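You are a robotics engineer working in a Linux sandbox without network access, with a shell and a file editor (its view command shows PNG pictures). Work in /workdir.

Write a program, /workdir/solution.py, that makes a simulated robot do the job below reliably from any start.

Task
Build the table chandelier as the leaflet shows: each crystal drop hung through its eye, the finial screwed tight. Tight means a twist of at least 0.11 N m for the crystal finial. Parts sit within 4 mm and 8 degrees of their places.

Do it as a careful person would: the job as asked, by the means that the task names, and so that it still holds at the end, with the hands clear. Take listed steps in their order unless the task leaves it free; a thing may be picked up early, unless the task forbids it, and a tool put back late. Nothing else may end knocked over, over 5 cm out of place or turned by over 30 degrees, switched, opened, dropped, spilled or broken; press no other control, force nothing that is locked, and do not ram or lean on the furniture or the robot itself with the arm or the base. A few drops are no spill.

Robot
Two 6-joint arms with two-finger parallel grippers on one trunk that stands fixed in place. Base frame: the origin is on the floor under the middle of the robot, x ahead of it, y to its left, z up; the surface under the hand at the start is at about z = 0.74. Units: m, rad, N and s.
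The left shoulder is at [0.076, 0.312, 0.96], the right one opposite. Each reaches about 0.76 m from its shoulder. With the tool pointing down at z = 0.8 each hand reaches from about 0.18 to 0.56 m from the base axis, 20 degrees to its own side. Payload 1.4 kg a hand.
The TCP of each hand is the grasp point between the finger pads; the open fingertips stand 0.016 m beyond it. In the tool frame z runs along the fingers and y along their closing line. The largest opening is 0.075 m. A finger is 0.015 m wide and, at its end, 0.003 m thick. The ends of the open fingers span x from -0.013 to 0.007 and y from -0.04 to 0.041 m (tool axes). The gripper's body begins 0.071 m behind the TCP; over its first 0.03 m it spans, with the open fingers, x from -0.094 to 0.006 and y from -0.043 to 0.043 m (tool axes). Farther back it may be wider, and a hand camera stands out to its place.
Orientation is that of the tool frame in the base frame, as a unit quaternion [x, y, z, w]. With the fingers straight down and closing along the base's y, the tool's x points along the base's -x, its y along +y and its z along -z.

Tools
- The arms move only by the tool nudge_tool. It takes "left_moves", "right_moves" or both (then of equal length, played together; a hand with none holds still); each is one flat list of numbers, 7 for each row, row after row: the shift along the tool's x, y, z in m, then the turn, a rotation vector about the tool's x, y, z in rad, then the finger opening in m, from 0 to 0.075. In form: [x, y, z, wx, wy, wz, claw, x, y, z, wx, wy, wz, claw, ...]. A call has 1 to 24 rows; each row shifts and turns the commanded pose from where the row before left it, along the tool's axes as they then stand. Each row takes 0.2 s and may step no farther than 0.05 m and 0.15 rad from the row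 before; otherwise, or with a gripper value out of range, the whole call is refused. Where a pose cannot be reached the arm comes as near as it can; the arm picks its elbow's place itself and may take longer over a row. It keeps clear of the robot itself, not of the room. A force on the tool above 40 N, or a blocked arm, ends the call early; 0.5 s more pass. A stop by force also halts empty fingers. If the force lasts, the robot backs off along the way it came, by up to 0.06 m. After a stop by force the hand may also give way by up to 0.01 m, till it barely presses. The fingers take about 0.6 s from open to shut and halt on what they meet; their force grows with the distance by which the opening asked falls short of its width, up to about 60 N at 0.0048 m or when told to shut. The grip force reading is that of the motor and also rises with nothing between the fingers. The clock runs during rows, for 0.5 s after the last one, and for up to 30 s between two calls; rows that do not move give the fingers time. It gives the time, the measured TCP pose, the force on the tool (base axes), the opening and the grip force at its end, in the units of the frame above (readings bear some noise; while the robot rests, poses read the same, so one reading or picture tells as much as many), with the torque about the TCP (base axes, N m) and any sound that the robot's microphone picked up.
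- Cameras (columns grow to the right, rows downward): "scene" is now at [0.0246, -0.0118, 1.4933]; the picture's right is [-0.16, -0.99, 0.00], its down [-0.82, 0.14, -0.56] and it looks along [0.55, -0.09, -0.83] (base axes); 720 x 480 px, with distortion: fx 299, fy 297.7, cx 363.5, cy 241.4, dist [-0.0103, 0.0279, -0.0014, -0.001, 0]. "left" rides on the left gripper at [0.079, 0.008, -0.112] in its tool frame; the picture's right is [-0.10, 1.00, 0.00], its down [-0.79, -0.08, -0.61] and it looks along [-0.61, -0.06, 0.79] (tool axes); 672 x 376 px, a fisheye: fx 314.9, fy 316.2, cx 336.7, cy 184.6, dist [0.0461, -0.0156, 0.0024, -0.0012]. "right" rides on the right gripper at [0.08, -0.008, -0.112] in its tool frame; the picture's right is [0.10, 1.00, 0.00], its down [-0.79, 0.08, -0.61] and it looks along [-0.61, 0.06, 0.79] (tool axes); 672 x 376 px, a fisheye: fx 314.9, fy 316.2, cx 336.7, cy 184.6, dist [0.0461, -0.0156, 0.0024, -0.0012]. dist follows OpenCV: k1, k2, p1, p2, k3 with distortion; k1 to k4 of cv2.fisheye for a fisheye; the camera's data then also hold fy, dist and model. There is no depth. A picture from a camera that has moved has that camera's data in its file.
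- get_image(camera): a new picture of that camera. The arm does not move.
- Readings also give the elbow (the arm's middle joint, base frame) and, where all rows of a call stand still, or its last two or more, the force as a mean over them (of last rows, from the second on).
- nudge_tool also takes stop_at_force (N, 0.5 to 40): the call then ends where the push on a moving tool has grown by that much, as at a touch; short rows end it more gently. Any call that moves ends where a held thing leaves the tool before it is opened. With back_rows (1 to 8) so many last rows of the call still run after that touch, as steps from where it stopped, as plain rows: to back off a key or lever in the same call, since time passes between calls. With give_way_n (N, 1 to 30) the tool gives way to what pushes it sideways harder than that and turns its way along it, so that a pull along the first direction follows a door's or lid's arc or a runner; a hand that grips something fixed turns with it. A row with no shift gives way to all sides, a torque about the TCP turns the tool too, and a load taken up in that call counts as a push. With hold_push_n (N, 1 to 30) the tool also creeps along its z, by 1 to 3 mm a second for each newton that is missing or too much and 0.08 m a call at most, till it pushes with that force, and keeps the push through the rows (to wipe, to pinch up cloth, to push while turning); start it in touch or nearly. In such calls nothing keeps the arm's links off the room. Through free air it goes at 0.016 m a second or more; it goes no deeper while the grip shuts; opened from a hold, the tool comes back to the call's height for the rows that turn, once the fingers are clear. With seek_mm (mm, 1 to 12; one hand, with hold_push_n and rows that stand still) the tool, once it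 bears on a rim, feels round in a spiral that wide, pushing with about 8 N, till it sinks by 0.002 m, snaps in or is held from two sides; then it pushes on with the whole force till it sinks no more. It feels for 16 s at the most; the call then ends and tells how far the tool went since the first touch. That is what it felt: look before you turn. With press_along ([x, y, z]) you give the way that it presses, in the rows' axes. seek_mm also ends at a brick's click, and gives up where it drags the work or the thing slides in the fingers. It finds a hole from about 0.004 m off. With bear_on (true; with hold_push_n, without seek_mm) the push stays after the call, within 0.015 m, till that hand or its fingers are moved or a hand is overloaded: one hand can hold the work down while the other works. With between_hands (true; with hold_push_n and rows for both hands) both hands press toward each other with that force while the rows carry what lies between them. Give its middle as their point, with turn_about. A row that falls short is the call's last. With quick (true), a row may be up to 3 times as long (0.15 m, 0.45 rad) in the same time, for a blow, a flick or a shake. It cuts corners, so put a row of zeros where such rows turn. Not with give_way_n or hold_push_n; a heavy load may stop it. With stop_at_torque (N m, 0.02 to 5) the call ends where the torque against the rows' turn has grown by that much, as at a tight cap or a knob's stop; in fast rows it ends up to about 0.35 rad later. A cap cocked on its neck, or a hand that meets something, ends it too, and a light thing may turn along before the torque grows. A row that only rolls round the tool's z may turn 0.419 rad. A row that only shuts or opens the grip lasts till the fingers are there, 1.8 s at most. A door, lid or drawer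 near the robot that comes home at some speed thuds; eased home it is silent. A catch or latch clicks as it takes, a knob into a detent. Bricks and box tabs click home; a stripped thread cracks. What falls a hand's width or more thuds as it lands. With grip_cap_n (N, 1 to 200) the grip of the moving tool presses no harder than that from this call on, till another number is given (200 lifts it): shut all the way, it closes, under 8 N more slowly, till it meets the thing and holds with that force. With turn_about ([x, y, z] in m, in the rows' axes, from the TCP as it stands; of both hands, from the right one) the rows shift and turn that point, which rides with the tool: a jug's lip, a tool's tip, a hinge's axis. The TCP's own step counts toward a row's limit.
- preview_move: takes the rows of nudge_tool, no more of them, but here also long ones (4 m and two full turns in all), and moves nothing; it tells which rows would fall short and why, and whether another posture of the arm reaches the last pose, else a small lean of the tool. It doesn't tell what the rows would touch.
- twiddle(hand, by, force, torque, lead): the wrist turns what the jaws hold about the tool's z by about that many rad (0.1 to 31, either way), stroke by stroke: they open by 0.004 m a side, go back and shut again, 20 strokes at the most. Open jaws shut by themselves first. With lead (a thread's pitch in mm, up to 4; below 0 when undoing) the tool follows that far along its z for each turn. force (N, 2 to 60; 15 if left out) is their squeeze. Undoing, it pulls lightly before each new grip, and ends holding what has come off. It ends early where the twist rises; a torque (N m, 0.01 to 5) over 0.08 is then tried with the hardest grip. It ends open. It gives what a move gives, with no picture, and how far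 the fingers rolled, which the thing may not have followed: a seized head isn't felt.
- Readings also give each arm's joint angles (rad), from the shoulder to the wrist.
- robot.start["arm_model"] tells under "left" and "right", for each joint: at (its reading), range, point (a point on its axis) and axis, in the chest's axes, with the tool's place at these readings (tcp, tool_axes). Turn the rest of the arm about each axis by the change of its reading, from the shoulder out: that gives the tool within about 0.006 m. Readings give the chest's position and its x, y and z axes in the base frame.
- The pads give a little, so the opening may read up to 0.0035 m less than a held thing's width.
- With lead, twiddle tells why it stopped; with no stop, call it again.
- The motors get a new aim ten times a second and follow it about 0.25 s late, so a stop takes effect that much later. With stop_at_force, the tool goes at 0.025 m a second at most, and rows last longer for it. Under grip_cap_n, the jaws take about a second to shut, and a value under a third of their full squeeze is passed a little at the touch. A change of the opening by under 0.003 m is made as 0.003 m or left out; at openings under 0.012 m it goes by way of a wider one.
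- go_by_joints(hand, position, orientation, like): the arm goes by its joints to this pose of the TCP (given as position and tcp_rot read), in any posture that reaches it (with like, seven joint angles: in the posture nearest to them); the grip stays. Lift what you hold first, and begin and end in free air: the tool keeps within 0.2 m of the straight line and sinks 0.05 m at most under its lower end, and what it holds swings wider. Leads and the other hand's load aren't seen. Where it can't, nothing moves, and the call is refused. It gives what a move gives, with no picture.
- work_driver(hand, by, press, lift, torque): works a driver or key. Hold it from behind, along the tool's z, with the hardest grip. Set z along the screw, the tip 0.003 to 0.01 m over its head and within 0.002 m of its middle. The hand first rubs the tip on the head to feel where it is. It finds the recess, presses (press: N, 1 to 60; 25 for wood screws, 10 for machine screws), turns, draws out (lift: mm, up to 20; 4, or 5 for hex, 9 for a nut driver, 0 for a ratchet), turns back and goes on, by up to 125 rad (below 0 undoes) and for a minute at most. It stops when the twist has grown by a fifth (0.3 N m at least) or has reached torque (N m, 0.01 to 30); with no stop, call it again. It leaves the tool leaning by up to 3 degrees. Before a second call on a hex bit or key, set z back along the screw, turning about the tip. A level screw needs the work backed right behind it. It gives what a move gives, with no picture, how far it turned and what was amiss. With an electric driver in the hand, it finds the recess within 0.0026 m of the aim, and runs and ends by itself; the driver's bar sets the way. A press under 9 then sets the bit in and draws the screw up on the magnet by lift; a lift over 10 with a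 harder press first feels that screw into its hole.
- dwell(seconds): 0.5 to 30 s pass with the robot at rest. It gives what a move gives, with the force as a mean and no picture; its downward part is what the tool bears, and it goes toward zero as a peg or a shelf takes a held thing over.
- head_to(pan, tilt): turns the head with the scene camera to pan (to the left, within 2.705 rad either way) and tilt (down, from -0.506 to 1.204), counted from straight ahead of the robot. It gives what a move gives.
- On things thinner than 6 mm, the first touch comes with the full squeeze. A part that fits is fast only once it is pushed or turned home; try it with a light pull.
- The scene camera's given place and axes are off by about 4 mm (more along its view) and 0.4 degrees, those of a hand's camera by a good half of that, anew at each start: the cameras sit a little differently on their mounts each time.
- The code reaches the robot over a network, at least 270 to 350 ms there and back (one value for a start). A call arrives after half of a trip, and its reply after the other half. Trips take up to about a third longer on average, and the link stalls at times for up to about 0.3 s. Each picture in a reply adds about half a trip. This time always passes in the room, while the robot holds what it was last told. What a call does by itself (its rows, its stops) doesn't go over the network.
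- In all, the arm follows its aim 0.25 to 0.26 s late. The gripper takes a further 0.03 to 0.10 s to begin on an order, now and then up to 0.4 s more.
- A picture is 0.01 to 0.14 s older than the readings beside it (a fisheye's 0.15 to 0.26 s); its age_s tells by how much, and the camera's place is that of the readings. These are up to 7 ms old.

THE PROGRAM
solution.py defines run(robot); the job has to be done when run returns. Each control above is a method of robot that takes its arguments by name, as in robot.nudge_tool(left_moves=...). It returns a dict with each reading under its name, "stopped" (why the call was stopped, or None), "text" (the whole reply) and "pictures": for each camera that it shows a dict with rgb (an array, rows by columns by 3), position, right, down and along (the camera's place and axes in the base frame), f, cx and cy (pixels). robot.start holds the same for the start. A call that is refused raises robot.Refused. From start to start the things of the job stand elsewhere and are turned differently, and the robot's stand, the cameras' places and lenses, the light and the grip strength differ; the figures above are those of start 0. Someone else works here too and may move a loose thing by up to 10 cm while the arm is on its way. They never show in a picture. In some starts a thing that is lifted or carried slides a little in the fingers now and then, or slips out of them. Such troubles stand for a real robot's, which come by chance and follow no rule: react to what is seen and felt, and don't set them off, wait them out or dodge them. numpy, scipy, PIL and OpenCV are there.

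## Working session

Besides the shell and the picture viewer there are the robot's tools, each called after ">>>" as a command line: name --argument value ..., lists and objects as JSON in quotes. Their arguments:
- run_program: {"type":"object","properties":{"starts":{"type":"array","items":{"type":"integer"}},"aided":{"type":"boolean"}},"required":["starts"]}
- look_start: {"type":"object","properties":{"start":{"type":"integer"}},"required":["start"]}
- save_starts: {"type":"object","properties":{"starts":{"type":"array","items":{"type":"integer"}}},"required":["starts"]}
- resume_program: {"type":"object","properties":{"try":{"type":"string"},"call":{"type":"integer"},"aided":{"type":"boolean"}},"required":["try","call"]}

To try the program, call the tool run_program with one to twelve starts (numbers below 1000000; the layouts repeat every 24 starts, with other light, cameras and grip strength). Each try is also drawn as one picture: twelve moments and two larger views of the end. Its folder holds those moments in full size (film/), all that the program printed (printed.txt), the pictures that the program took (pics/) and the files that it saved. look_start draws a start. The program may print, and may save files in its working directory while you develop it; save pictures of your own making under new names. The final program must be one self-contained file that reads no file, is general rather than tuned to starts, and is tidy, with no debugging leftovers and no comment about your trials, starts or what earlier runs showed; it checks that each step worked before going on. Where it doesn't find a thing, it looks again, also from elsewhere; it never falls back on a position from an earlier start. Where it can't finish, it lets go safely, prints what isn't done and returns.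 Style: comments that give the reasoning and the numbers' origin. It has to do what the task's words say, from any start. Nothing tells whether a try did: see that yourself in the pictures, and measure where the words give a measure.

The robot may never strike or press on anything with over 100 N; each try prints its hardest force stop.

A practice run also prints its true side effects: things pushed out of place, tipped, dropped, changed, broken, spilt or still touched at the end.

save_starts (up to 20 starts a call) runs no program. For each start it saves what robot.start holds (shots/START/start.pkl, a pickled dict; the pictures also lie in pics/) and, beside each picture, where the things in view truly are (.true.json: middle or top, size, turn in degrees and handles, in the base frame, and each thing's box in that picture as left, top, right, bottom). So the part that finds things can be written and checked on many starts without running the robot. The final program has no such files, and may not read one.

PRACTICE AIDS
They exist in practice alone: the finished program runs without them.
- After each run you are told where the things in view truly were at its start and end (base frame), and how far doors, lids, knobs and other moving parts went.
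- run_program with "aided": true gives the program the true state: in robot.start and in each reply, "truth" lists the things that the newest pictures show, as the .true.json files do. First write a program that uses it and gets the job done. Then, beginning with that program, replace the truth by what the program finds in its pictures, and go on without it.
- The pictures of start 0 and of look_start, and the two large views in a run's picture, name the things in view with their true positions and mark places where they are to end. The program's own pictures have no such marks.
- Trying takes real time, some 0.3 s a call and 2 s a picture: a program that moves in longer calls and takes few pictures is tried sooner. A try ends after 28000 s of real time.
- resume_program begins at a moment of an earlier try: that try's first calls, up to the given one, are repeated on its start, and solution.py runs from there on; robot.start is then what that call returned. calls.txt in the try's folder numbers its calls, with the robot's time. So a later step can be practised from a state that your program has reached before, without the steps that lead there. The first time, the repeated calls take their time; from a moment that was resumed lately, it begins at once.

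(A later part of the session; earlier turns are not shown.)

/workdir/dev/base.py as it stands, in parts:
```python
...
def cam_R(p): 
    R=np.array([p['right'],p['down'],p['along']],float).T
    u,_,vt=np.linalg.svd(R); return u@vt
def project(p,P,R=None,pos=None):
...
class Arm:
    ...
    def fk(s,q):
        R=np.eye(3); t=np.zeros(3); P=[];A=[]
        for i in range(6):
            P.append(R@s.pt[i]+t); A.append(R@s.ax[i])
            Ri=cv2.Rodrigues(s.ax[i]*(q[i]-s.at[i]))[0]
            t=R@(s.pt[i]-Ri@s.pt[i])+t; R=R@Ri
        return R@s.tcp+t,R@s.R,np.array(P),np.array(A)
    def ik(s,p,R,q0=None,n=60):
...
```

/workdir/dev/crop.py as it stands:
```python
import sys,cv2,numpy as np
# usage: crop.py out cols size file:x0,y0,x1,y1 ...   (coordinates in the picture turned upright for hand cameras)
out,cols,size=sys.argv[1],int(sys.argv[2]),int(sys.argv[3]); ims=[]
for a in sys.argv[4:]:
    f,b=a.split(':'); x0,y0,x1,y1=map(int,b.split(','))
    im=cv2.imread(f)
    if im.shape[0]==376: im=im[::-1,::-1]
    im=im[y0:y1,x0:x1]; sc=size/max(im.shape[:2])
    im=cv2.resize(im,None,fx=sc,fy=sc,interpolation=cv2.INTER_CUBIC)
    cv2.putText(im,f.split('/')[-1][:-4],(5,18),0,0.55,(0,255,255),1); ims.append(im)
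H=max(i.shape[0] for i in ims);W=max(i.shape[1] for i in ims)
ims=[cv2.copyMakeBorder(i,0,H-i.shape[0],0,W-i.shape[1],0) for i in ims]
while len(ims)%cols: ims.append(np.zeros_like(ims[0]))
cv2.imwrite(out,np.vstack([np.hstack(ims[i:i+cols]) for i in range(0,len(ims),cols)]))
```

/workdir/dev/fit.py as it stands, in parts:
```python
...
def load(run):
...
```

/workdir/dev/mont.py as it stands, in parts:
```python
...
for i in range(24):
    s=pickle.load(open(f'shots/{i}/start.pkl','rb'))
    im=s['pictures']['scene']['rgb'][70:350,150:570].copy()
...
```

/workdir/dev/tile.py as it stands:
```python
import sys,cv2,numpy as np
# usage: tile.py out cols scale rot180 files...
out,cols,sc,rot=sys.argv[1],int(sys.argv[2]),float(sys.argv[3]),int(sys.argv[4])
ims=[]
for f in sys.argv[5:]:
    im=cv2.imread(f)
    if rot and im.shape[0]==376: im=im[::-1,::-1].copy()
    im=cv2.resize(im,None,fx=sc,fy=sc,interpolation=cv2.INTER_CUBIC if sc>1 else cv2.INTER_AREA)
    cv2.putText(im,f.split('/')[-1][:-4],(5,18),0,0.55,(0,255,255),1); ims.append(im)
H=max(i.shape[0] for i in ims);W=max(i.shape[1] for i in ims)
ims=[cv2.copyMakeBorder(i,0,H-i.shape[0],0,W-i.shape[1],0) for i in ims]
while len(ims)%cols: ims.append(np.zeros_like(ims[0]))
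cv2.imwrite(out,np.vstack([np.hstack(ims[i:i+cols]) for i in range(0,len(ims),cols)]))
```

```bash
cd /workdir; grep rand runs/005_start2/printed.txt | cut -c1-150; python - <<'E'
import pickle,sys
sys.path.insert(0,'dev')
from base import *
np.set_printoptions(linewidth=200,suppress=True,precision=1)
L=pickle.load(open('runs/008_start6/log.pkl','rb'))
st=L[0][2]; h='right'
a=Arm(st['arm_model'][h],np.array(st['chest position']))
# reading after move, after dwell, and from picture
def T(p,R):
    M=np.eye(4);M[:3,:3]=R;M[:3,3]=p;return M
p0=st['pictures'][h]; mount=np.linalg.inv(T(a.tcp,a.R))@T(p0['position'],cam_R(p0))
print(mount.round(4).tolist())
n=0
for i in range(2,len(L)):
    if L[i][0]=='get_image' and L[i][1]['camera']==h and L[i-1][0]=='dwell':
        qa=np.array(L[i-2][2][h+'_joint angles'])[[0,1,3,4,5,6]];qb=np.array(L[i-1][2][h+'_joint angles'])[[0,1,3,4,5,6]]
        p=L[i][2]['pictures'][h]; Tt=T(p['position'],cam_R(p))@np.linalg.inv(mount)
        qc,_=a.ik(Tt[:3,3],Tt[:3,:3],qb)
        print((qb-qa)*1e3,(qc-qb)*1e3,(Tt[:3,3]-L[i-1][2][h+'_position'])*1e3); n+=1
        if n>20: break
E
```

```text
right rand [ 21. -41. -95. -96.  61.  79.] [ -4.9  17.8  12.4  19.7 -14.2 -15.8] [ 0.8 -0.4 -1.  -4.5  6.4  5.1]
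right rand [  -1.   74.   88.  164.   15. -166.] [  0.7  -9.7 -11.3 -13.7  -7.4  13.6] [ 2.  -1.6  2.8  0.9  2.4  1.7]
right rand [  49. -129.   48. -138.   17.   94.] [ -4.9  13.7 -13.9  17.6 -13.8 -18.3] [ 0.1  1.7 -0.9 -4.7  2.1  7.7]
right rand [-107.   64. -126.  -28.  -25.   39.] [  3.2 -17.9  22.2   6.    9.  -12. ] [ 0.2  1.7 -1.9  0.5 -3.2  3.3]
right rand [ 60.  10. 172. 165.  -6.  13.] [ -0.4 -10.4  -9.1 -14.8   5.4  -7.5] [ 1.3 -1.3  1.8  3.5  0.2  3.3]
right rand [  15.   11. -163.  -37.  -37.  -61.] [-5.1 -9.5 19.1  9.7 12.6 13.4] [ 0.2  0.8 -1.7  0.5 -0.3 -2. ]
right rand [-35. 110. 141. -82.  -3. -11.] [  5.4 -14.1  -5.8  15.9   0.7   6.7] [-0.9  3.  -1.  -9.9  0.1 -0.9]
right rand [  16.  -96. -103.   91.  -70.   54.] [ -6.   18.    8.  -18.5  12.2 -15.3] [ 0.3 -0.9  0.6 12.  -4.   4.8]
right rand [ -96.   81.   71. -112.  118.  -98.] [  3.5 -10.7 -15.1  24.7 -18.8  17. ] [  0.7   0.3   1.  -13.8   9.5  -3.2]
right rand [  47. -126.  -52.   87. -110.  -18.] [ -1.4  14.4  17.8 -22.6  17.8  10.3] [-0.1  0.2 -1.1 11.2 -6.2 -1. ]
right rand [ 15.  -5. -90. -21.  -4. 114.] [ -3.3   5.5  16.1  12.7   0.1 -20.4] [-0.3 -0.4  0.4 -2.6 -1.7 10.4]
right rand [ -38.  143.   39. -108.   66.   71.] [  2.6 -16.1  -8.8  18.  -18.1 -16.5] [ 0.7  2.7 -3.2 -5.   7.2  3.4]
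left rand [-18.  95.  -2. -11.  19.  95.] [  6.6 -11.    2.8   8.3  -9.2 -24.4] [-0.7  0.6 -0.8  1.   1.3 13.9]
left rand [ 95. -88.  49.   6.  -9. -17.] [ -4.1  16.3 -11.3  -8.8   6.9  11.6] [ 0.2  0.9 -1.8  3.  -0.4 -2.1]
left rand [-103.   39.    2.   96.  -90.  -23.] [  2.1 -16.9  -5.5 -27.6  21.6  12.7] [ -1.8   1.8  -1.    6.2 -13.8  -4.4]
left rand [ 100.   64. -134.   14.  152.   33.] [ -2.4 -15.5   7.4  -1.8 -19.6 -12.4] [ 0.8  0.7  1.7 -1.6 14.2  1.5]
left rand [-153.   16.  168.   -6.  -81. -133.] [  3.2 -12.3  -7.8   5.3  18.6  23.1] [ -1.   -0.5   0.5   1.5 -10.7 -12.6]
left rand [ 127.    2. -117.  -62.  -26.  117.] [-0.3 -5.1 12.6 19.2 10.3 -8.9] [-0.1 -0.6 -0.4 -3.1  0.3  2.6]
left rand [-152.  -33.   57. -121.   45. -174.] [  5.8  25.5 -22.2  33.9  -4.4  24.9] [ -1.   -3.9   2.8  -9.7   5.4 -13.1]
left rand [138. -69.  85. -26.  29. -15.] [ -3.6  20.5 -11.3   8.  -13.    2.6] [ 0.  -1.1  1.3  0.7  4.7  0. ]
left rand [ -79.  -37.   19.   91. -103.   32.] [  3.6  20.5 -11.  -19.2  12.1 -16. ] [-0.6 -2.2  2.4  0.1 -3.7  7.3]
left rand [ 105.  -61. -157.  -36.   53.   79.] [ -3.6  16.4  14.1  12.5 -12.  -14.3] [ 0.7 -0.5 -1.7  1.5  8.8  3.2]
left rand [-12.  51.  19.  12.  58.  29.] [  6.9 -11.7 -15.8  -8.9 -10.7 -10.1] [-1.5  1.4 -1.3  2.3  1.9 -0.3]
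left rand [ 23. -27.  69.  45.  17. -86.] [ -5.5  23.7 -14.4 -14.8  -5.7  13.8] [ 0.4 -0.8 -1.7  3.  -0.2 -6. ]
[[0.0971, -0.7871, -0.6091, 0.0804], [0.9953, 0.0769, 0.0592, -0.0071], [0.0002, -0.612, 0.7909, -0.1133], [0.0, 0.0, 0.0, 1.0]]
[  2.   0.  -6.  14.   0. -22.] [ 2.1  1.  -1.3  0.2  0.6  2.3] [ 0.2  1.3 -0.1]
[  0.  -3.   0. -25.   8. -17.] [ 2.5  1.9 -3.1  3.2  1.2  3.2] [0.3 1.4 0.1]
[ 0.  5.  0. 21.  2. 26.] [ 1.3  1.8 -3.7  1.8  0.3  1.8] [0.4 0.7 0.1]
[ -2.   0.  -4.  19. -28. -23.] [ 4.5 -1.2  1.6 -3.   0.4  5. ] [0.8 1.7 0.6]
[ 0.  0. -2. 19. 16. 30.] [ 0.1  1.2 -1.4  0.5  0.5 -1.1] [ 0.4 -0.2 -0. ]
[ 1.  2.  0. 22. 21. 33.] [-1.9 -3.5  1.9 -1.  -0.1 -1.2] [ 0.3 -0.8  0.3]
[ 0.  0.  0. -4. -2. 24.] [-0.7 -6.9 12.4 -3.5 -0.5  0.8] [-1.2 -1.   0.2]
[  0.   0.  -2.   6.  -6. -25.] [-2.  -6.9 10.3 -4.8  0.8 -1.5] [-1.  -0.8  0.5]
[  0.   0.   2.   0. -16. -28.] [-1.2  1.5 -3.1  1.8 -0.3 -1. ] [ 0.8 -0.2 -0. ]
[ 0.  0. -4. 18.  7. 17.] [-0.3 -2.4  4.8 -2.7  0.9 -1.4] [-0.1 -0.7  0.3]
[  0.   0.   0. -11. -20. -27.] [ 2.4  1.1 -4.9  3.8  1.9  3.5] [1.2 0.8 0.9]
[ 0.  0. -2. 42. 14. 44.] [-1.4 -2.6  1.2  0.7 -0.1 -2.4] [ 0.4 -0.6  0.7]
[ -2.   4.  -5.  31. -24. -26.] [-0.2  0.  -2.  -0.4 -1.1  0.6] [ 0.7  0.2 -0.1]
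[  0.   0.   1.  -8.   9. -21.] [ 1.   1.7 -3.9  0.7  0.2  0.7] [1.  0.6 0.4]
[  0.   2. -10.  47.   4.  17.] [ 1.2 -0.7  0.9 -0.1 -0.2  1.5] [ 0.1  0.2 -0.2]
[  0.   0.  10. -31.   5.  16.] [-0.2 -1.   2.4 -0.8  0.2 -1.4] [ 0.1 -0.4 -0. ]
[ 0.  0. -3.  8.  0. 23.] [-1.5 -5.7  8.1 -3.6  0.5 -1. ] [-1.  -0.8 -0. ]
[ 0.  0. -9.  9.  8.  8.] [-0.5 -6.4  6.2 -0.6  0.  -0.8] [-0.3 -1.1  1.1]
[ -2.   0.   0.  14. -26. -37.] [-0.5 -1.1 -0.3  1.4  0.4 -2.2] [ 0.2 -0.5  0.4]
[ -3.   0.   0. -19. -33. -21.] [-0.5  0.8 -1.9  1.2 -0.4 -0.6] [ 0.6 -0.1  0.4]
[ 2.  1. -4. 28. 26. 33.] [-2.4 -2.1  1.9  0.3  0.5 -1.5] [ 0.2 -0.8  0.6]
```

```bash
cd /workdir; python - <<'E'
import pickle,sys
sys.path.insert(0,'dev')
from base import *
np.set_printoptions(linewidth=200,suppress=True,precision=2)
def T(p,R):
    M=np.eye(4);M[:3,:3]=R;M[:3,3]=p;return M
for run in ('008_start6','008_start9','008_start14'):
  L=pickle.load(open(f'runs/{run}/log.pkl','rb'))
  st=L[0][2]
  for h in ('right','left'):
    a=Arm(st['arm_model'][h],np.array(st['chest position']))
    M=[];M2=[];Q=[]
    for i in range(2,len(L)):
        if L[i][0]=='get_image' and L[i][1]['camera']==h and L[i-1][0]=='dwell':
            r=L[i-1][2]; p=L[i][2]['pictures'][h]; C=T(p['position'],cam_R(p))
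            m=np.linalg.inv(T(r[h+'_position'],Rot.from_quat(r[h+'_tcp_rot']).as_matrix()))@C
            q=np.array(r[h+'_joint angles'])[[0,1,3,4,5,6]]; Q.append(q)
            pp,RR,_,_=a.fk(q); m2=np.linalg.inv(T(pp,RR))@C
            M.append(m);M2.append(m2)
    for MM in (M,M2):
        MM=np.array(MM); R=Rot.from_matrix(MM[:,:3,:3]); d=(R*R.mean().inv()).as_rotvec()
        print(run,h,MM[:,:3,3].mean(0)*1e3,MM[:,:3,3].std(0)*1e3,R.mean().as_rotvec(degrees=True),d.std(0)*1e3)
    p0=st['pictures'][h]; m=np.linalg.inv(T(a.tcp,a.R))@T(p0['position'],cam_R(p0)); print('   start',m[:3,3]*1e3,Rot.from_matrix(m[:3,:3]).as_rotvec(degrees=True))
  # quantisation
  Q=np.array([r['left_joint angles'] for n,k,r in L if 'left_position' in r])[:,[0,1,3,4,5,6]]
  for j in range(6):
      u=np.unique(Q[:,j]); s=np.linspace(0.0011,0.004,30000); z=np.abs(np.exp(2j*np.pi*u[None]/s[:,None]).mean(1)); print(j,round(s[z.argmax()]*1e3,4),round(z.max(),2),end=' | ')
  print()
E
```

```text
008_start6 right [  79.69   -7.37 -113.3 ] [0.54 0.53 0.25] [-30.54 -27.75  81.12] [0.94 0.82 0.73]
008_start6 right [  79.94   -7.52 -113.4 ] [0.52 0.56 0.31] [-30.54 -27.73  81.12] [0.78 0.9  1.02]
   start [  80.38   -7.11 -113.32] [-30.55 -27.73  81.12]
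008_start6 left [  79.66    7.9  -111.75] [0.18 0.2  0.18] [-28.42 -31.4   91.79] [0.78 0.66 0.73]
008_start6 left [  79.73    7.78 -111.83] [0.22 0.28 0.21] [-28.42 -31.39  91.79] [0.82 0.91 0.85]
   start [  79.77    7.87 -111.65] [-28.4  -31.38  91.77]
0 2.3417 0.49 | 1 2.3418 0.55 | 2 2.3424 0.56 | 3 2.3412 0.56 | 4 2.3414 0.48 | 5 2.3416 0.49 | 
008_start9 right [  78.57   -7.5  -112.78] [0.58 0.75 0.55] [-30.56 -27.71  81.11] [1.02 0.93 0.86]
008_start9 right [  78.53   -7.6  -112.71] [0.51 0.77 0.58] [-30.56 -27.71  81.1 ] [0.79 0.9  0.93]
   start [  78.65   -7.18 -113.19] [-30.54 -27.72  81.09]
008_start9 left [  79.47    7.87 -111.71] [0.21 0.25 0.21] [-28.42 -31.35  91.77] [0.88 1.05 0.89]
008_start9 left [  79.41    7.81 -111.56] [0.23 0.25 0.28] [-28.44 -31.37  91.79] [0.85 0.85 1.07]
   start [  79.36    7.84 -111.54] [-28.4  -31.35  91.74]
0 2.3422 0.56 | 1 2.3415 0.57 | 2 2.3415 0.58 | 3 1.7448 0.58 | 4 1.7456 0.52 | 5 2.3417 0.5 | 
008_start14 right [  78.6    -8.05 -112.88] [0.45 0.57 0.29] [-30.54 -27.71  81.02] [0.86 1.11 0.7 ]
008_start14 right [  78.59   -8.07 -112.79] [0.49 0.59 0.36] [-30.5  -27.71  81.04] [1.06 1.11 0.88]
   start [  78.48   -8.06 -113.1 ] [-30.49 -27.71  81.01]
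008_start14 left [  79.48    7.72 -111.74] [0.19 0.24 0.16] [-28.4  -31.37  91.69] [0.92 1.37 0.85]
008_start14 left [  79.44    7.76 -111.64] [0.18 0.24 0.22] [-28.4  -31.37  91.69] [0.86 1.05 0.77]
   start [  79.61    7.67 -111.55] [-28.35 -31.37  91.68]
0 2.3421 0.47 | 1 1.7454 0.49 | 2 1.7452 0.55 | 3 2.3413 0.53 | 4 2.3416 0.54 | 5 1.7453 0.53 | 
```

```bash
cd /workdir; P=runs/008_start6/pics; python - <<'E'
import cv2,numpy as np
P='runs/008_start6/pics/'
ims=[]
for f in ('305_right','264_right','273_right','281_right'):
    im=cv2.imread(P+f+'.png')[::-1,::-1][0:260,120:570]
    im=(255*(im/255.)**0.55).astype(np.uint8)
    im=cv2.resize(im,None,fx=2,fy=2,interpolation=cv2.INTER_CUBIC)
    for x in range(150,570,50): cv2.line(im,((x-120)*2,510),((x-120)*2,520),(0,0,255)); cv2.putText(im,str(x),((x-120)*2-10,505),0,0.4,(0,0,255))
    for y in range(50,260,50): cv2.line(im,(0,y*2),(10,y*2),(0,0,255)); cv2.putText(im,str(y),(12,y*2+4),0,0.4,(0,0,255))
    ims.append(im)
cv2.imwrite('view/a.png',np.vstack([np.hstack(ims[:2]),np.hstack(ims[2:])]))
E
python dev/tile.py view/b.png 2 1.2 1 $P/288_left.png $P/290_left.png $P/292_left.png $P/296_left.png
```

```text
(no output)
```

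View /workdir/view/a.png

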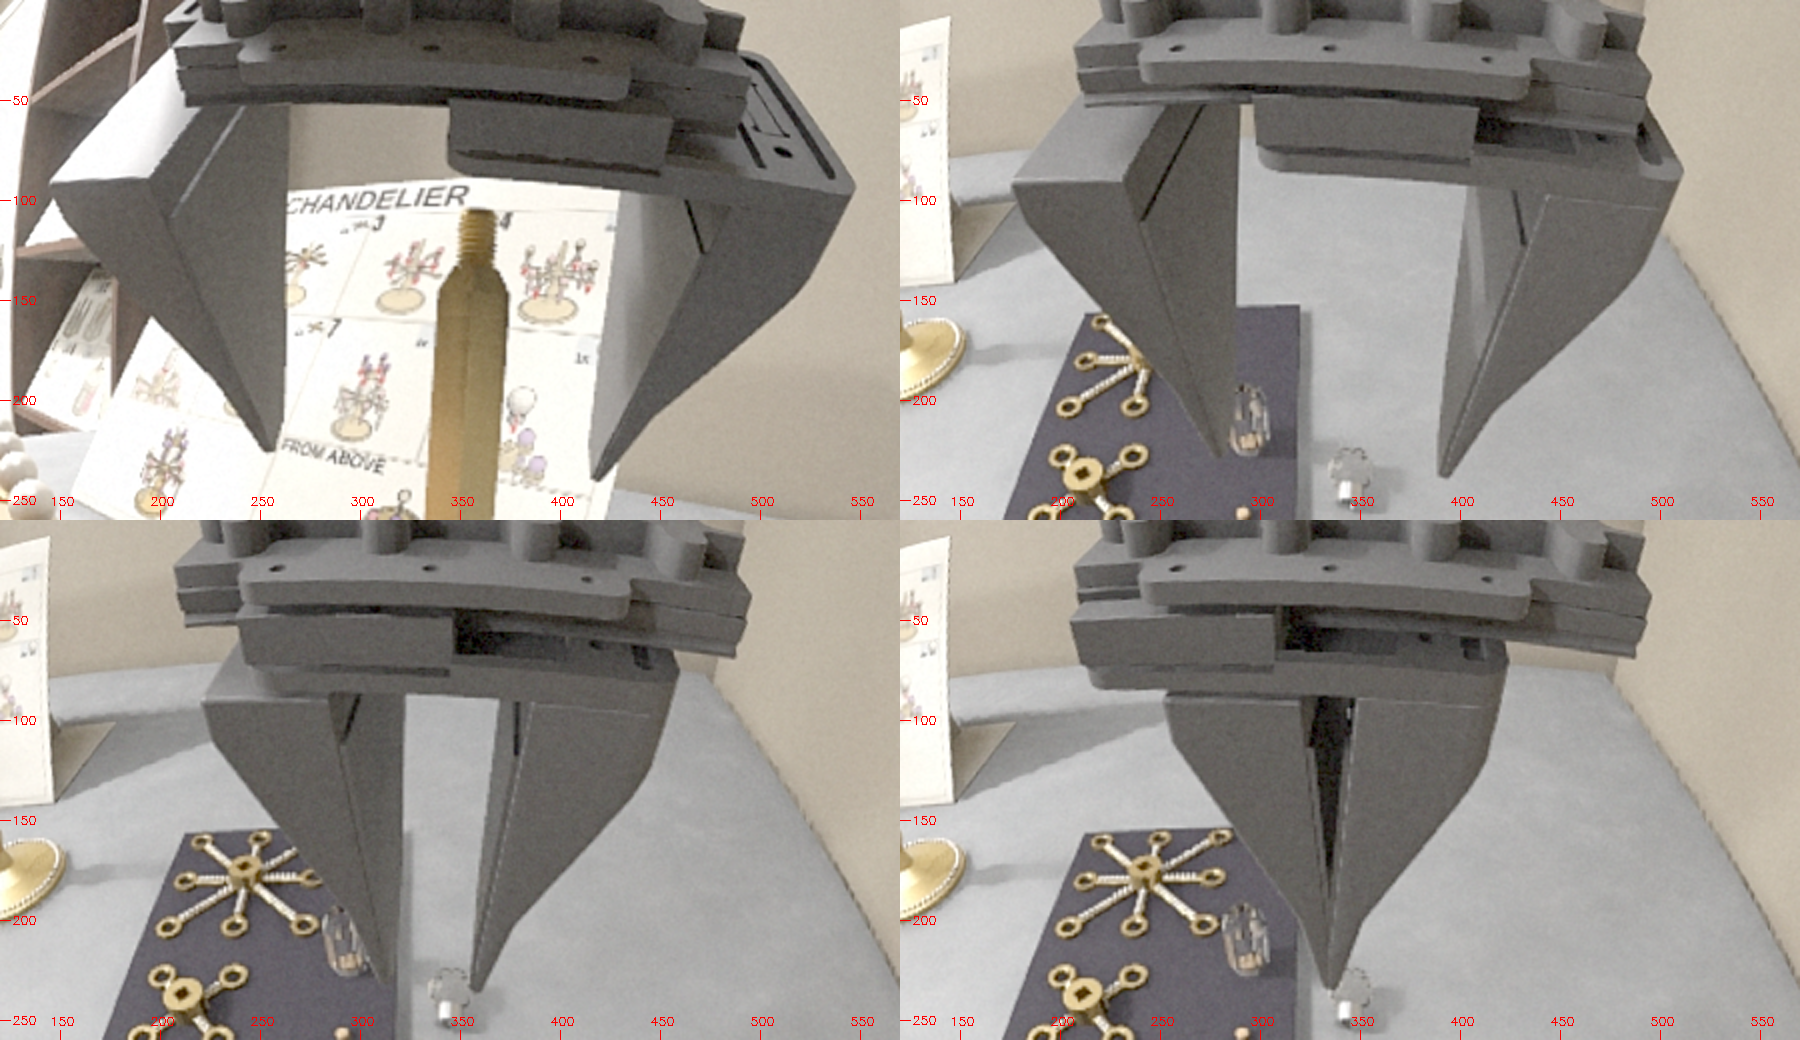

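```bash
cd /workdir; python - <<'E'
import pickle,sys
sys.path.insert(0,'dev')
from fit import *
np.set_printoptions(linewidth=200,suppress=True,precision=1)
st,V,tr=load('008_start6')
p=[v for v in V if v['cam']=='right'][0]['p']
R=Rot.from_rotvec([-30.54,-27.72,81.1],degrees=True).as_matrix(); pos=np.array([0.0795,-0.0078,-0.1125])
def tri(name,s,obs):
    f=lambda x:np.concatenate([project(p,x+[0,s*w/2,0],R,pos)[0]-[671-u,375-v] for w,u,v in obs])
    o=least_squares(f,[0,0,0.]); print(name,o.x*1e3,np.abs(o.fun).max())
tri('tip+',1,[(.075,255,225),(.05,279,228),(.018,313,232),(0,335,235)])
tri('tip-',-1,[(.075,418,240),(.05,393,238),(.018,359,236),(0,336,235)])
tri('outer+',1,[(.075,145,92),(.05,176,92),(.018,222,91),(0,253,89)])
tri('knee+',1,[(.05,181,110),(.018,225,110),(0,256,109)])
tri('outer-',-1,[(.075,547,93),(.05,511,86),(.018,459,77),(0,424,72)])
tri('knee-',-1,[(.075,524,143),(.05,493,139),(.018,444,132),(0,412,127)])
tri('innerfront+',1,[(.075,194,90),(.05,233,91),(.018,284,87),(0,320,87)])
tri('innerfront-',-1,[(.05,443,98),(.018,386,91),(0,348,87)])
tri('bend-',-1,[(.05,417,206),(.018,376,203),(0,351,200)])
tri('slider-',-1,[(.075,343,78),(.05,299,76),(.018,240,72),(0,207,71)])
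tri('farslant+',1,[(.075,263,54),(.05,290,54)])
E
```

```text
tip+ [ 8.7 -0.7 11.2] 1.402126042032819
tip- [ 8.2 -2.4 12.5] 1.6886293234712184
outer+ [  8.3  22.4 -63.1] 1.1153201233183836
knee+ [ 10.4  21.9 -57.5] 1.4938666823567246
outer- [  5.8 -24.6 -70.1] 1.4529769837116078
knee- [  8.  -24.3 -52.1] 2.0007883258441552
innerfront+ [  8.1   3.5 -63.6] 3.079793842647973
innerfront- [ 10.3  -4.9 -66.1] 2.083336351310379
bend- [ 10.2  -7.5 -17. ] 0.6865583116686764
slider- [  9.3  33.8 -69.2] 3.1315336044920628
farslant+ [-45.6  -0.9 -45.7] 0.013597653841259216
```

View /workdir/view/b.png

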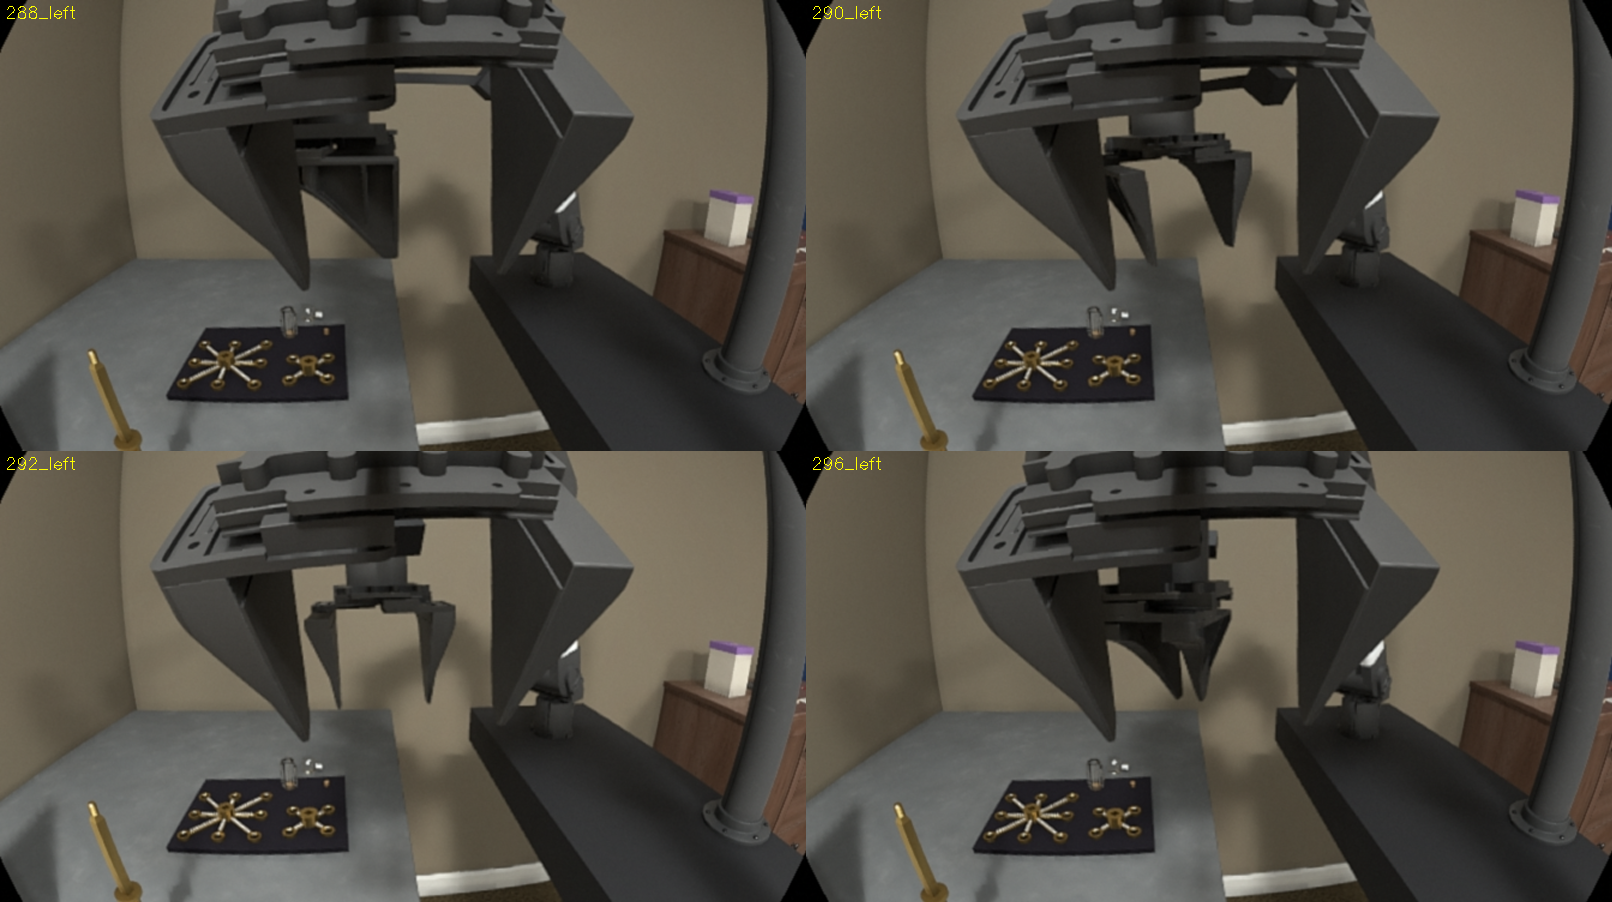

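```bash
mkdir -p /workdir/src; cd /workdir/src
cat > 10_geometry.py <<'E'
import cv2
import numpy as np
from scipy.spatial.transform import Rotation

MM = 0.001
DEG = np.pi / 180
X, Y, Z = np.eye(3)


# ---------------------------------------------------------------------------
# Geometry. A pose is a 4 x 4 matrix; a small change of pose is six numbers,
# the shift and then the turn about the pose's own origin, in the base's axes.
# ---------------------------------------------------------------------------

def norm(v):
    return np.linalg.norm(v, axis=-1)


def unit(v):
    v = np.asarray(v, float)
    return v / np.maximum(norm(v), 1e-12)[..., None]


def turn(vector):
    return cv2.Rodrigues(np.array(vector, float))[0]


def turn_of(R):
    return Rotation.from_matrix(R).as_rotvec()


def turn_between(a, b):
    """The shortest turn that takes the direction a to the direction b."""
    axis = np.cross(a, b)
    return turn(unit(axis) * np.arctan2(norm(axis), np.dot(a, b)))


def pose(place=(0, 0, 0), R=np.eye(3)):
    T = np.eye(4)
    T[:3, :3], T[:3, 3] = R, place
    return T


def standing(place, yaw=0.0):
    return pose(place, turn(yaw * Z))


def inverse(T):
    return pose(-T[:3, :3].T @ T[:3, 3], T[:3, :3].T)


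def carry(T, points):
    return np.asarray(points) @ T[:3, :3].T + T[:3, 3]


def shifted(T, by):
    return pose(T[:3, 3] + by, T[:3, :3])


def changed(T, change):
    return pose(T[:3, 3] + change[:3], turn(change[3:]) @ T[:3, :3])


def change_between(start, end):
    return np.r_[end[:3, 3] - start[:3, 3], turn_of(end[:3, :3] @ start[:3, :3].T)]


def yaw_of(T):
    return np.arctan2(T[1, 0] - T[0, 1], T[0, 0] + T[1, 1])


def tilt_of(T):
    return np.arccos(np.clip(T[2, 2], -1, 1))


def wrap(angle, period=2 * np.pi):
    return (angle + period / 2) % period - period / 2


def radial(angles):
    angles = np.asarray(angles, float)
    return np.stack([np.cos(angles), np.sin(angles), 0 * angles], -1)


FINGERS_DOWN = np.diag([-1.0, 1.0, -1.0])


def attitude(yaw, pitch):
    """Tool axes with the camera looking toward `yaw` and the fingers leaning
    forward from straight down by `pitch`; the closing line stays level."""
    return turn(yaw * Z) @ turn(-pitch * Y) @ FINGERS_DOWN


def heading_of(T):
    """The yaw and pitch of a tool pose, as `attitude` takes them."""
    yaw = np.arctan2(-T[0, 1], T[1, 1])
    return yaw, np.arctan2(T[:3, 2] @ radial(yaw), -T[2, 2])


class Linkage:
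    """One arm's kinematics in closed form: a turn about the vertical, three
    parallel pitch joints, and a yaw and a roll joint that meet in the wrist.
    A link is a complex number, height + i * reach, at zero joint readings."""

    JOINTS = [0, 1, 3, 4, 5, 6]     # the third of the seven readings is no joint

    def __init__(self, model, chest):
        at = np.array(model["at"])[self.JOINTS]
        points = np.array(model["point"])[self.JOINTS] + chest
        roll_axis = unit(model["axis"][6])
        wrist = points[5] + roll_axis * ((points[4] - points[5]) @ roll_axis)
        self.limits = np.array(model["range"])[self.JOINTS]
        self.base = np.r_[points[0, :2], points[1, 2]]
        spans = np.diff([self.base, *points[1:4], wrist], axis=0)
        pitches = np.r_[0, np.cumsum(at[1:4])]
        self.links = (spans[:, 2] + 1j * (spans @ radial(at[0]))) * np.exp(-1j * pitches)
        self.tcp = np.array(model["tool_axes"]) @ (model["tcp"] + chest - wrist)

    def forward(self, q):
        """The tool's pose, and a point on and the direction of each joint's axis."""
        ends = np.cumsum(self.links * np.exp(1j * np.r_[0, np.cumsum(q[1:4])]))
        ends = self.base + np.outer(ends.imag, radial(q[0])) + np.outer(ends.real, Z)
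        pitched = turn(q[0] * Z) @ turn((q[1:4].sum() - np.pi) * Y)
        R = pitched @ turn((np.pi / 2 - q[4]) * X) @ turn(-q[5] * Z) @ FINGERS_DOWN
        axes = np.array([Z, *[pitched[:, 1]] * 3, -pitched[:, 0], R[:, 2]])
        return pose(ends[3] + R @ self.tcp, R), np.vstack([self.base, ends, ends[3]]), axes

    def solve(self, T):
        """Joint angles for a tool pose (elbow up), and how much room they leave,
        in rad, to the joints' limits and to a stretched arm; below 0 if none."""
        wrist = T[:3, 3] - T[:3, :3] @ self.tcp - self.base
        swing = np.arctan2(wrist[1], wrist[0])
        R = turn(-swing * Z) @ T[:3, :3] @ FINGERS_DOWN
        pitch = np.pi + np.arctan2(R[0, 2], R[2, 2])
        offset, upper, fore, last = self.links
        span = wrist[2] + 1j * np.hypot(*wrist[:2]) - offset - last * np.exp(1j * pitch)
        cosine = (abs(span) ** 2 - abs(upper) ** 2 - abs(fore) ** 2) / (2 * abs(upper * fore))
        bend = np.arccos(np.clip(cosine, -1, 1))
        elbow = bend - np.angle(fore / upper)
        shoulder = np.angle(span / (upper + fore * np.exp(1j * elbow)))
        q = np.array([swing, shoulder, elbow, pitch - shoulder - elbow,
                      np.pi / 2 + np.arcsin(np.clip(R[1, 2], -1, 1)), -np.arctan2(R[1, 0], R[1, 1])])
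        stretch = bend - 0.3 - max(cosine - 1, 0)
        return q, min(stretch, (q - self.limits[:, 0]).min(), (self.limits[:, 1] - q).min())

    def weight_torques(self, q):
        """The arm's weight about each joint in N m, from masses usual for an arm
        of this size. Only its course matters: its effect is calibrated."""
        T, points, axes = self.forward(q)
        places = np.array([points[1:3].mean(0), points[2:4].mean(0), points[4], carry(T, [-0.04, 0, -0.08])])
        weights = 9.81 * np.array([1.3, 1.0, 0.75, 0.6])
        carried = np.arange(6)[:, None] <= [1, 2, 3, 5]
        levers = np.einsum("jk,jmk->jm", np.cross(axes, Z), places - points[:, None])
        return (levers * carried) @ weights
E
cd /workdir; python - <<'E'
import pickle,sys
exec(open('src/10_geometry.py').read())
np.set_printoptions(linewidth=200,suppress=True,precision=4)
L=pickle.load(open('runs/008_start9/log.pkl','rb')); st=L[0][2]
for h in ('left','right'):
    a=Linkage(st['arm_model'][h],np.array(st['chest position'])); print(a.base,a.links,a.tcp)
    E=[];E2=[]
    for n,k,r in L:
        if 'left_position' in r:
            q=np.array(r[h+'_joint angles'])[a.JOINTS]; T=a.forward(q)[0]
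            E.append(change_between(T,pose(r[h+'_position'],Rotation.from_quat(r[h+'_tcp_rot']).as_matrix())))
            E2.append(a.solve(T)[0]-q)
    print(np.mean(E,0)*1e3,np.std(E,0)*1e3,np.abs(E2).max(0)); print(q,a.weight_torques(q),a.solve(T)[1])
import timeit
print(timeit.timeit(lambda:a.solve(T),number=1000),timeit.timeit(lambda:a.forward(q),number=1000),timeit.timeit(lambda:a.weight_torques(q),number=1000))
E
```

```text
[0.0599 0.3001 0.9601] [0.    +0.0183j 0.2636-0.003j  0.2235-0.0564j 0.074 -0.j    ] [ 0.044  -0.      0.1663]
[ 20.8979 146.9475  -1.6118 -30.3551  -0.0975 477.5267] [   4.3465  294.6195    2.6317  205.5315    1.3085 1358.2391] [0. 0. 0. 0. 0. 0.]
[-0.578  0.003  1.738  1.389  1.576 -0.578] [ 0.      4.1036  4.1691 -0.0021 -0.0156  0.0003] 0.14688999999999997
[ 0.0599 -0.2999  0.9601] [0.    +0.0199j 0.264 +0.0001j 0.2451-0.06j   0.0739+0.j    ] [ 0.044  -0.      0.1663]
[ 0.117  -0.0708 -0.1561 -0.0623  0.2844  0.059 ] [0.2343 0.2704 0.3337 0.9918 1.3507 1.0547] [0. 0. 0. 0. 0. 0.]
[-0.517  0.609  1.871  0.042  0.766 -1.052] [0.     8.809  4.3634 0.7718 0.2865 0.0051] 0.73109
0.03422538099994199 0.05804468599990287 0.09424868999985847
```

```bash
cd /workdir; python - <<'E'
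import pickle
s=pickle.load(open('shots/0/start.pkl','rb'))
for k,v in s['arm_model']['left'].items(): print(k,v)
E
```

```text
at [-0.63757, 0.08971, 0.0, 1.78006, 1.27898, 1.58022, -0.62361]
range [[-2.58309, 3.01942], [-1.53589, 2.05949], [0.0, 0.0], [0.03491, 3.05433], [-1.53589, 1.53589], [0.03491, 3.10669], [-2.05949, 2.05949]]
point [[0.06, 0.3, -0.0409], [0.0761, 0.3119, 0.0], [0.0761, 0.3119, 0.0], [0.0951, 0.326, 0.2629], [0.2974, 0.4758, 0.2481], [0.3287, 0.499, 0.1738], [0.2966, 0.4756, 0.1388]]
axis [[0.0, 0.0, -1.0], [-0.5952, 0.8036, 0.0], [0.0, 0.0, 0.0], [-0.5952, 0.8036, 0.0], [-0.5952, 0.8036, 0.0], [0.8036, 0.5952, -0.0072], [0.0114, -0.0032, 0.9999]]
slides [False, False, False, False, False, False, False]
tcp [0.2511, 0.4755, 0.0083]
tool_axes [[-0.9998, -0.0139, 0.0113], [-0.0138, 0.9999, 0.0034], [-0.0114, 0.0032, -0.9999]]
```

```bash
cd /workdir; python - <<'E'
s=open('src/10_geometry.py').read()
s=s.replace('''        at = np.array(model["at"])[self.JOINTS]
        points''','''        self.mirrored = model["axis"][0][2] < 0
        at = self.angles(model["at"])
        points''')
s=s.replace('''        self.limits = np.array(model["range"])[self.JOINTS]
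''','''        self.limits = np.sort([self.angles(end) for end in np.transpose(model["range"])], axis=0).T
''')
s=s.replace('''    def forward(self, q):''','''    def angles(self, readings):
        """The left arm counts three of its joints the other way round."""
        q = np.array(readings, float)[self.JOINTS]
        return np.array([-q[0], *q[1:4], np.pi - q[4], -q[5]]) if self.mirrored else q

    def forward(self, q):''')
open('src/10_geometry.py','w').write(s)
import pickle,sys
exec(s)
np.set_printoptions(linewidth=200,suppress=True,precision=4)
L=pickle.load(open('runs/008_start9/log.pkl','rb')); st=L[0][2]
for h in ('left','right'):
    a=Linkage(st['arm_model'][h],np.array(st['chest position'])); print(a.base,a.links,a.tcp)
    E=[];E2=[]
    for n,k,r in L:
        if 'left_position' in r:
            q=a.angles(r[h+'_joint angles']); T=a.forward(q)[0]
            E.append(change_between(T,pose(r[h+'_position'],Rotation.from_quat(r[h+'_tcp_rot']).as_matrix())))
            E2.append(a.solve(T)[0]-q)
    print(np.mean(E,0)*1e3,np.std(E,0)*1e3,np.abs(E2).max(0)); print(q,a.weight_torques(q),a.solve(T)[1])
# start-picture mounts over all starts
for h in ('left','right'):
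    M=[];C=[]
    for i in range(24):
        st=pickle.load(open(f'shots/{i}/start.pkl','rb')); a=Linkage(st['arm_model'][h],np.array(st['chest position']))
        p=st['pictures'][h]; T=a.forward(a.angles(st['arm_model'][h]['at']))[0]
        m=inverse(T)@pose(p['position'],np.array([p['right'],p['down'],p['along']]).T); M.append(np.r_[m[:3,3]*1e3,turn_of(m[:3,:3])/DEG,p['f'],p['cx'],p['cy']]); C.append(st['chest position'])
    print(np.mean(M,0),np.std(M,0),np.std(C,0),sep='\n')
E
```

```text
[0.0599 0.3001 0.9601] [0.   +0.02j 0.264-0.j   0.245-0.06j 0.074-0.j  ] [ 0.044  -0.      0.1663]
[ 0.0531 -0.097  -0.1105 -0.3012 -0.2702  0.1144] [0.224  0.2217 0.2331 1.1071 1.1811 1.2158] [0. 0. 0. 0. 0. 0.]
[0.578  0.003  1.738  1.389  1.5656 0.578 ] [ 0.      4.587   4.5639 -0.002   0.0156 -0.0003] 0.14688999999999974
[ 0.0599 -0.2999  0.9601] [0.    +0.0199j 0.264 +0.0001j 0.2451-0.06j   0.0739+0.j    ] [ 0.044  -0.      0.1663]
[ 0.117  -0.0708 -0.1561 -0.0623  0.2844  0.059 ] [0.2343 0.2704 0.3337 0.9918 1.3507 1.0547] [0. 0. 0. 0. 0. 0.]
[-0.517  0.609  1.871  0.042  0.766 -1.052] [0.     8.809  4.3634 0.7718 0.2865 0.0051] 0.73109
[  79.581     7.8738 -111.6957  -28.4424  -31.3419   91.7604  314.9     336.7     184.6   ]
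[0.1822 0.1915 0.1563 0.0709 0.0694 0.0426 0.     0.     0.    ]
[0.0001 0.0001 0.0001]
[  79.4106   -7.6804 -113.2448  -30.5704  -27.6926   81.0942  314.9     336.7     184.6   ]
[0.74   0.6029 0.2081 0.0684 0.0626 0.0384 0.     0.     0.    ]
[0.0001 0.0001 0.0001]
```

```bash
cd /workdir; python - <<'E'
exec(open('src/10_geometry.py').read())
import pickle
np.set_printoptions(linewidth=200,suppress=True,precision=2)
M={'left':pose([.07958,.00787,-.1117],turn(np.array([-28.4424,-31.3419,91.7604])*DEG)),'right':pose([.0794,-.0078,-.11325],turn(np.array([-30.57,-27.69,81.094])*DEG))}
for run in ('008_start6','008_start9','008_start14'):
  L=pickle.load(open(f'runs/{run}/log.pkl','rb')); st=L[0][2]
  for h in ('right','left'):
    a=Linkage(st['arm_model'][h],np.array(st['chest position'])); D=[];A=[]
    for i in range(2,len(L)):
        if L[i][0]=='get_image' and L[i][1]['camera']==h and L[i-1][0]=='dwell':
            r=L[i-1][2]; p=L[i][2]['pictures'][h]
            T=pose(r[h+'_position'],Rotation.from_quat(r[h+'_tcp_rot']).as_matrix())
            D.append(p['position']-(T@M[h])[:3,3]); A.append(np.c_[np.eye(3),T[:3,:3]])
    D=np.array(D)*1e3; A=np.vstack(A); x=np.linalg.lstsq(A,D.ravel(),rcond=None)[0]
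    print(run,h,D.mean(0),D.std(0),x,(D.ravel()-A@x).std())
    if h=='right': print(D[:12].T)
E
```

```text
008_start6 right [-0.47  0.64  0.09] [0.31 0.36 0.2 ] [-0.75  0.62  1.27  0.09 -0.01  1.28] 0.17805122742005552
[[-0.99 -0.29 -0.71 -0.31 -0.66 -0.27 -0.8  -0.86 -0.24 -0.92  0.22  0.03]
 [ 0.76  0.51  0.06  1.33  0.52  0.18  0.02  0.35  0.56  0.21  0.75  0.16]
 [-0.15  0.25  0.05 -0.17  0.01 -0.09  0.07  0.2  -0.15  0.12  0.12  0.11]]
008_start6 left [-0.12  0.09 -0.  ] [0.2  0.16 0.16] [-0.09  0.12 -0.31 -0.07 -0.06 -0.31] 0.16781929996682848
008_start9 right [1.02 0.86 0.19] [0.38 0.38 0.31] [0.74 0.67 1.32 0.12 0.01 1.28] 0.19543023446406071
[[ 0.48  1.01  1.02  0.57  0.53  0.74  0.98  0.81  0.67  0.41  1.37  1.24]
 [ 0.61  0.49  0.35  1.46  0.64  0.7   0.67  1.04  0.84  0.85  0.87 -0.07]
 [-0.12  0.18 -0.17  0.26 -0.08  0.1   0.03  0.31  0.09 -0.03  0.37  0.15]]
008_start9 left [0.19 0.05 0.02] [0.2  0.19 0.22] [ 0.27  0.1  -0.28 -0.01 -0.11 -0.32] 0.19384619372550824
008_start14 right [ 1.06 -0.28  0.03] [0.26 0.35 0.2 ] [ 0.82 -0.33  1.18  0.11 -0.01  1.23] 0.15654893787173918
[[ 0.98  1.18  1.05  1.25  0.79  1.07  1.13  1.    0.94  0.61  1.16  1.48]
 [-0.64 -0.52 -0.65  0.41 -0.37 -0.64 -0.45 -0.49  0.2  -0.16  0.03 -0.89]
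 [ 0.01  0.16 -0.12  0.51  0.    0.24  0.16  0.13 -0.13 -0.25  0.13  0.07]]
008_start14 left [ 0.11 -0.15  0.07] [0.22 0.21 0.16] [ 0.17 -0.08 -0.24 -0.04 -0.11 -0.31] 0.18761228173122602
```

```bash
cd /workdir; P=runs/008_start6/pics; python dev/crop.py view/a.png 3 640 $P/311_right.png:250,80,450,376 $P/316_right.png:250,130,430,290 $P/319_right.png:250,150,430,270 $P/326_right.png:290,140,560,376 runs/004_start2/pics/025_left.png:240,130,460,320 $P/305_right.png:290,90,410,376
```

```text
(no output)
```

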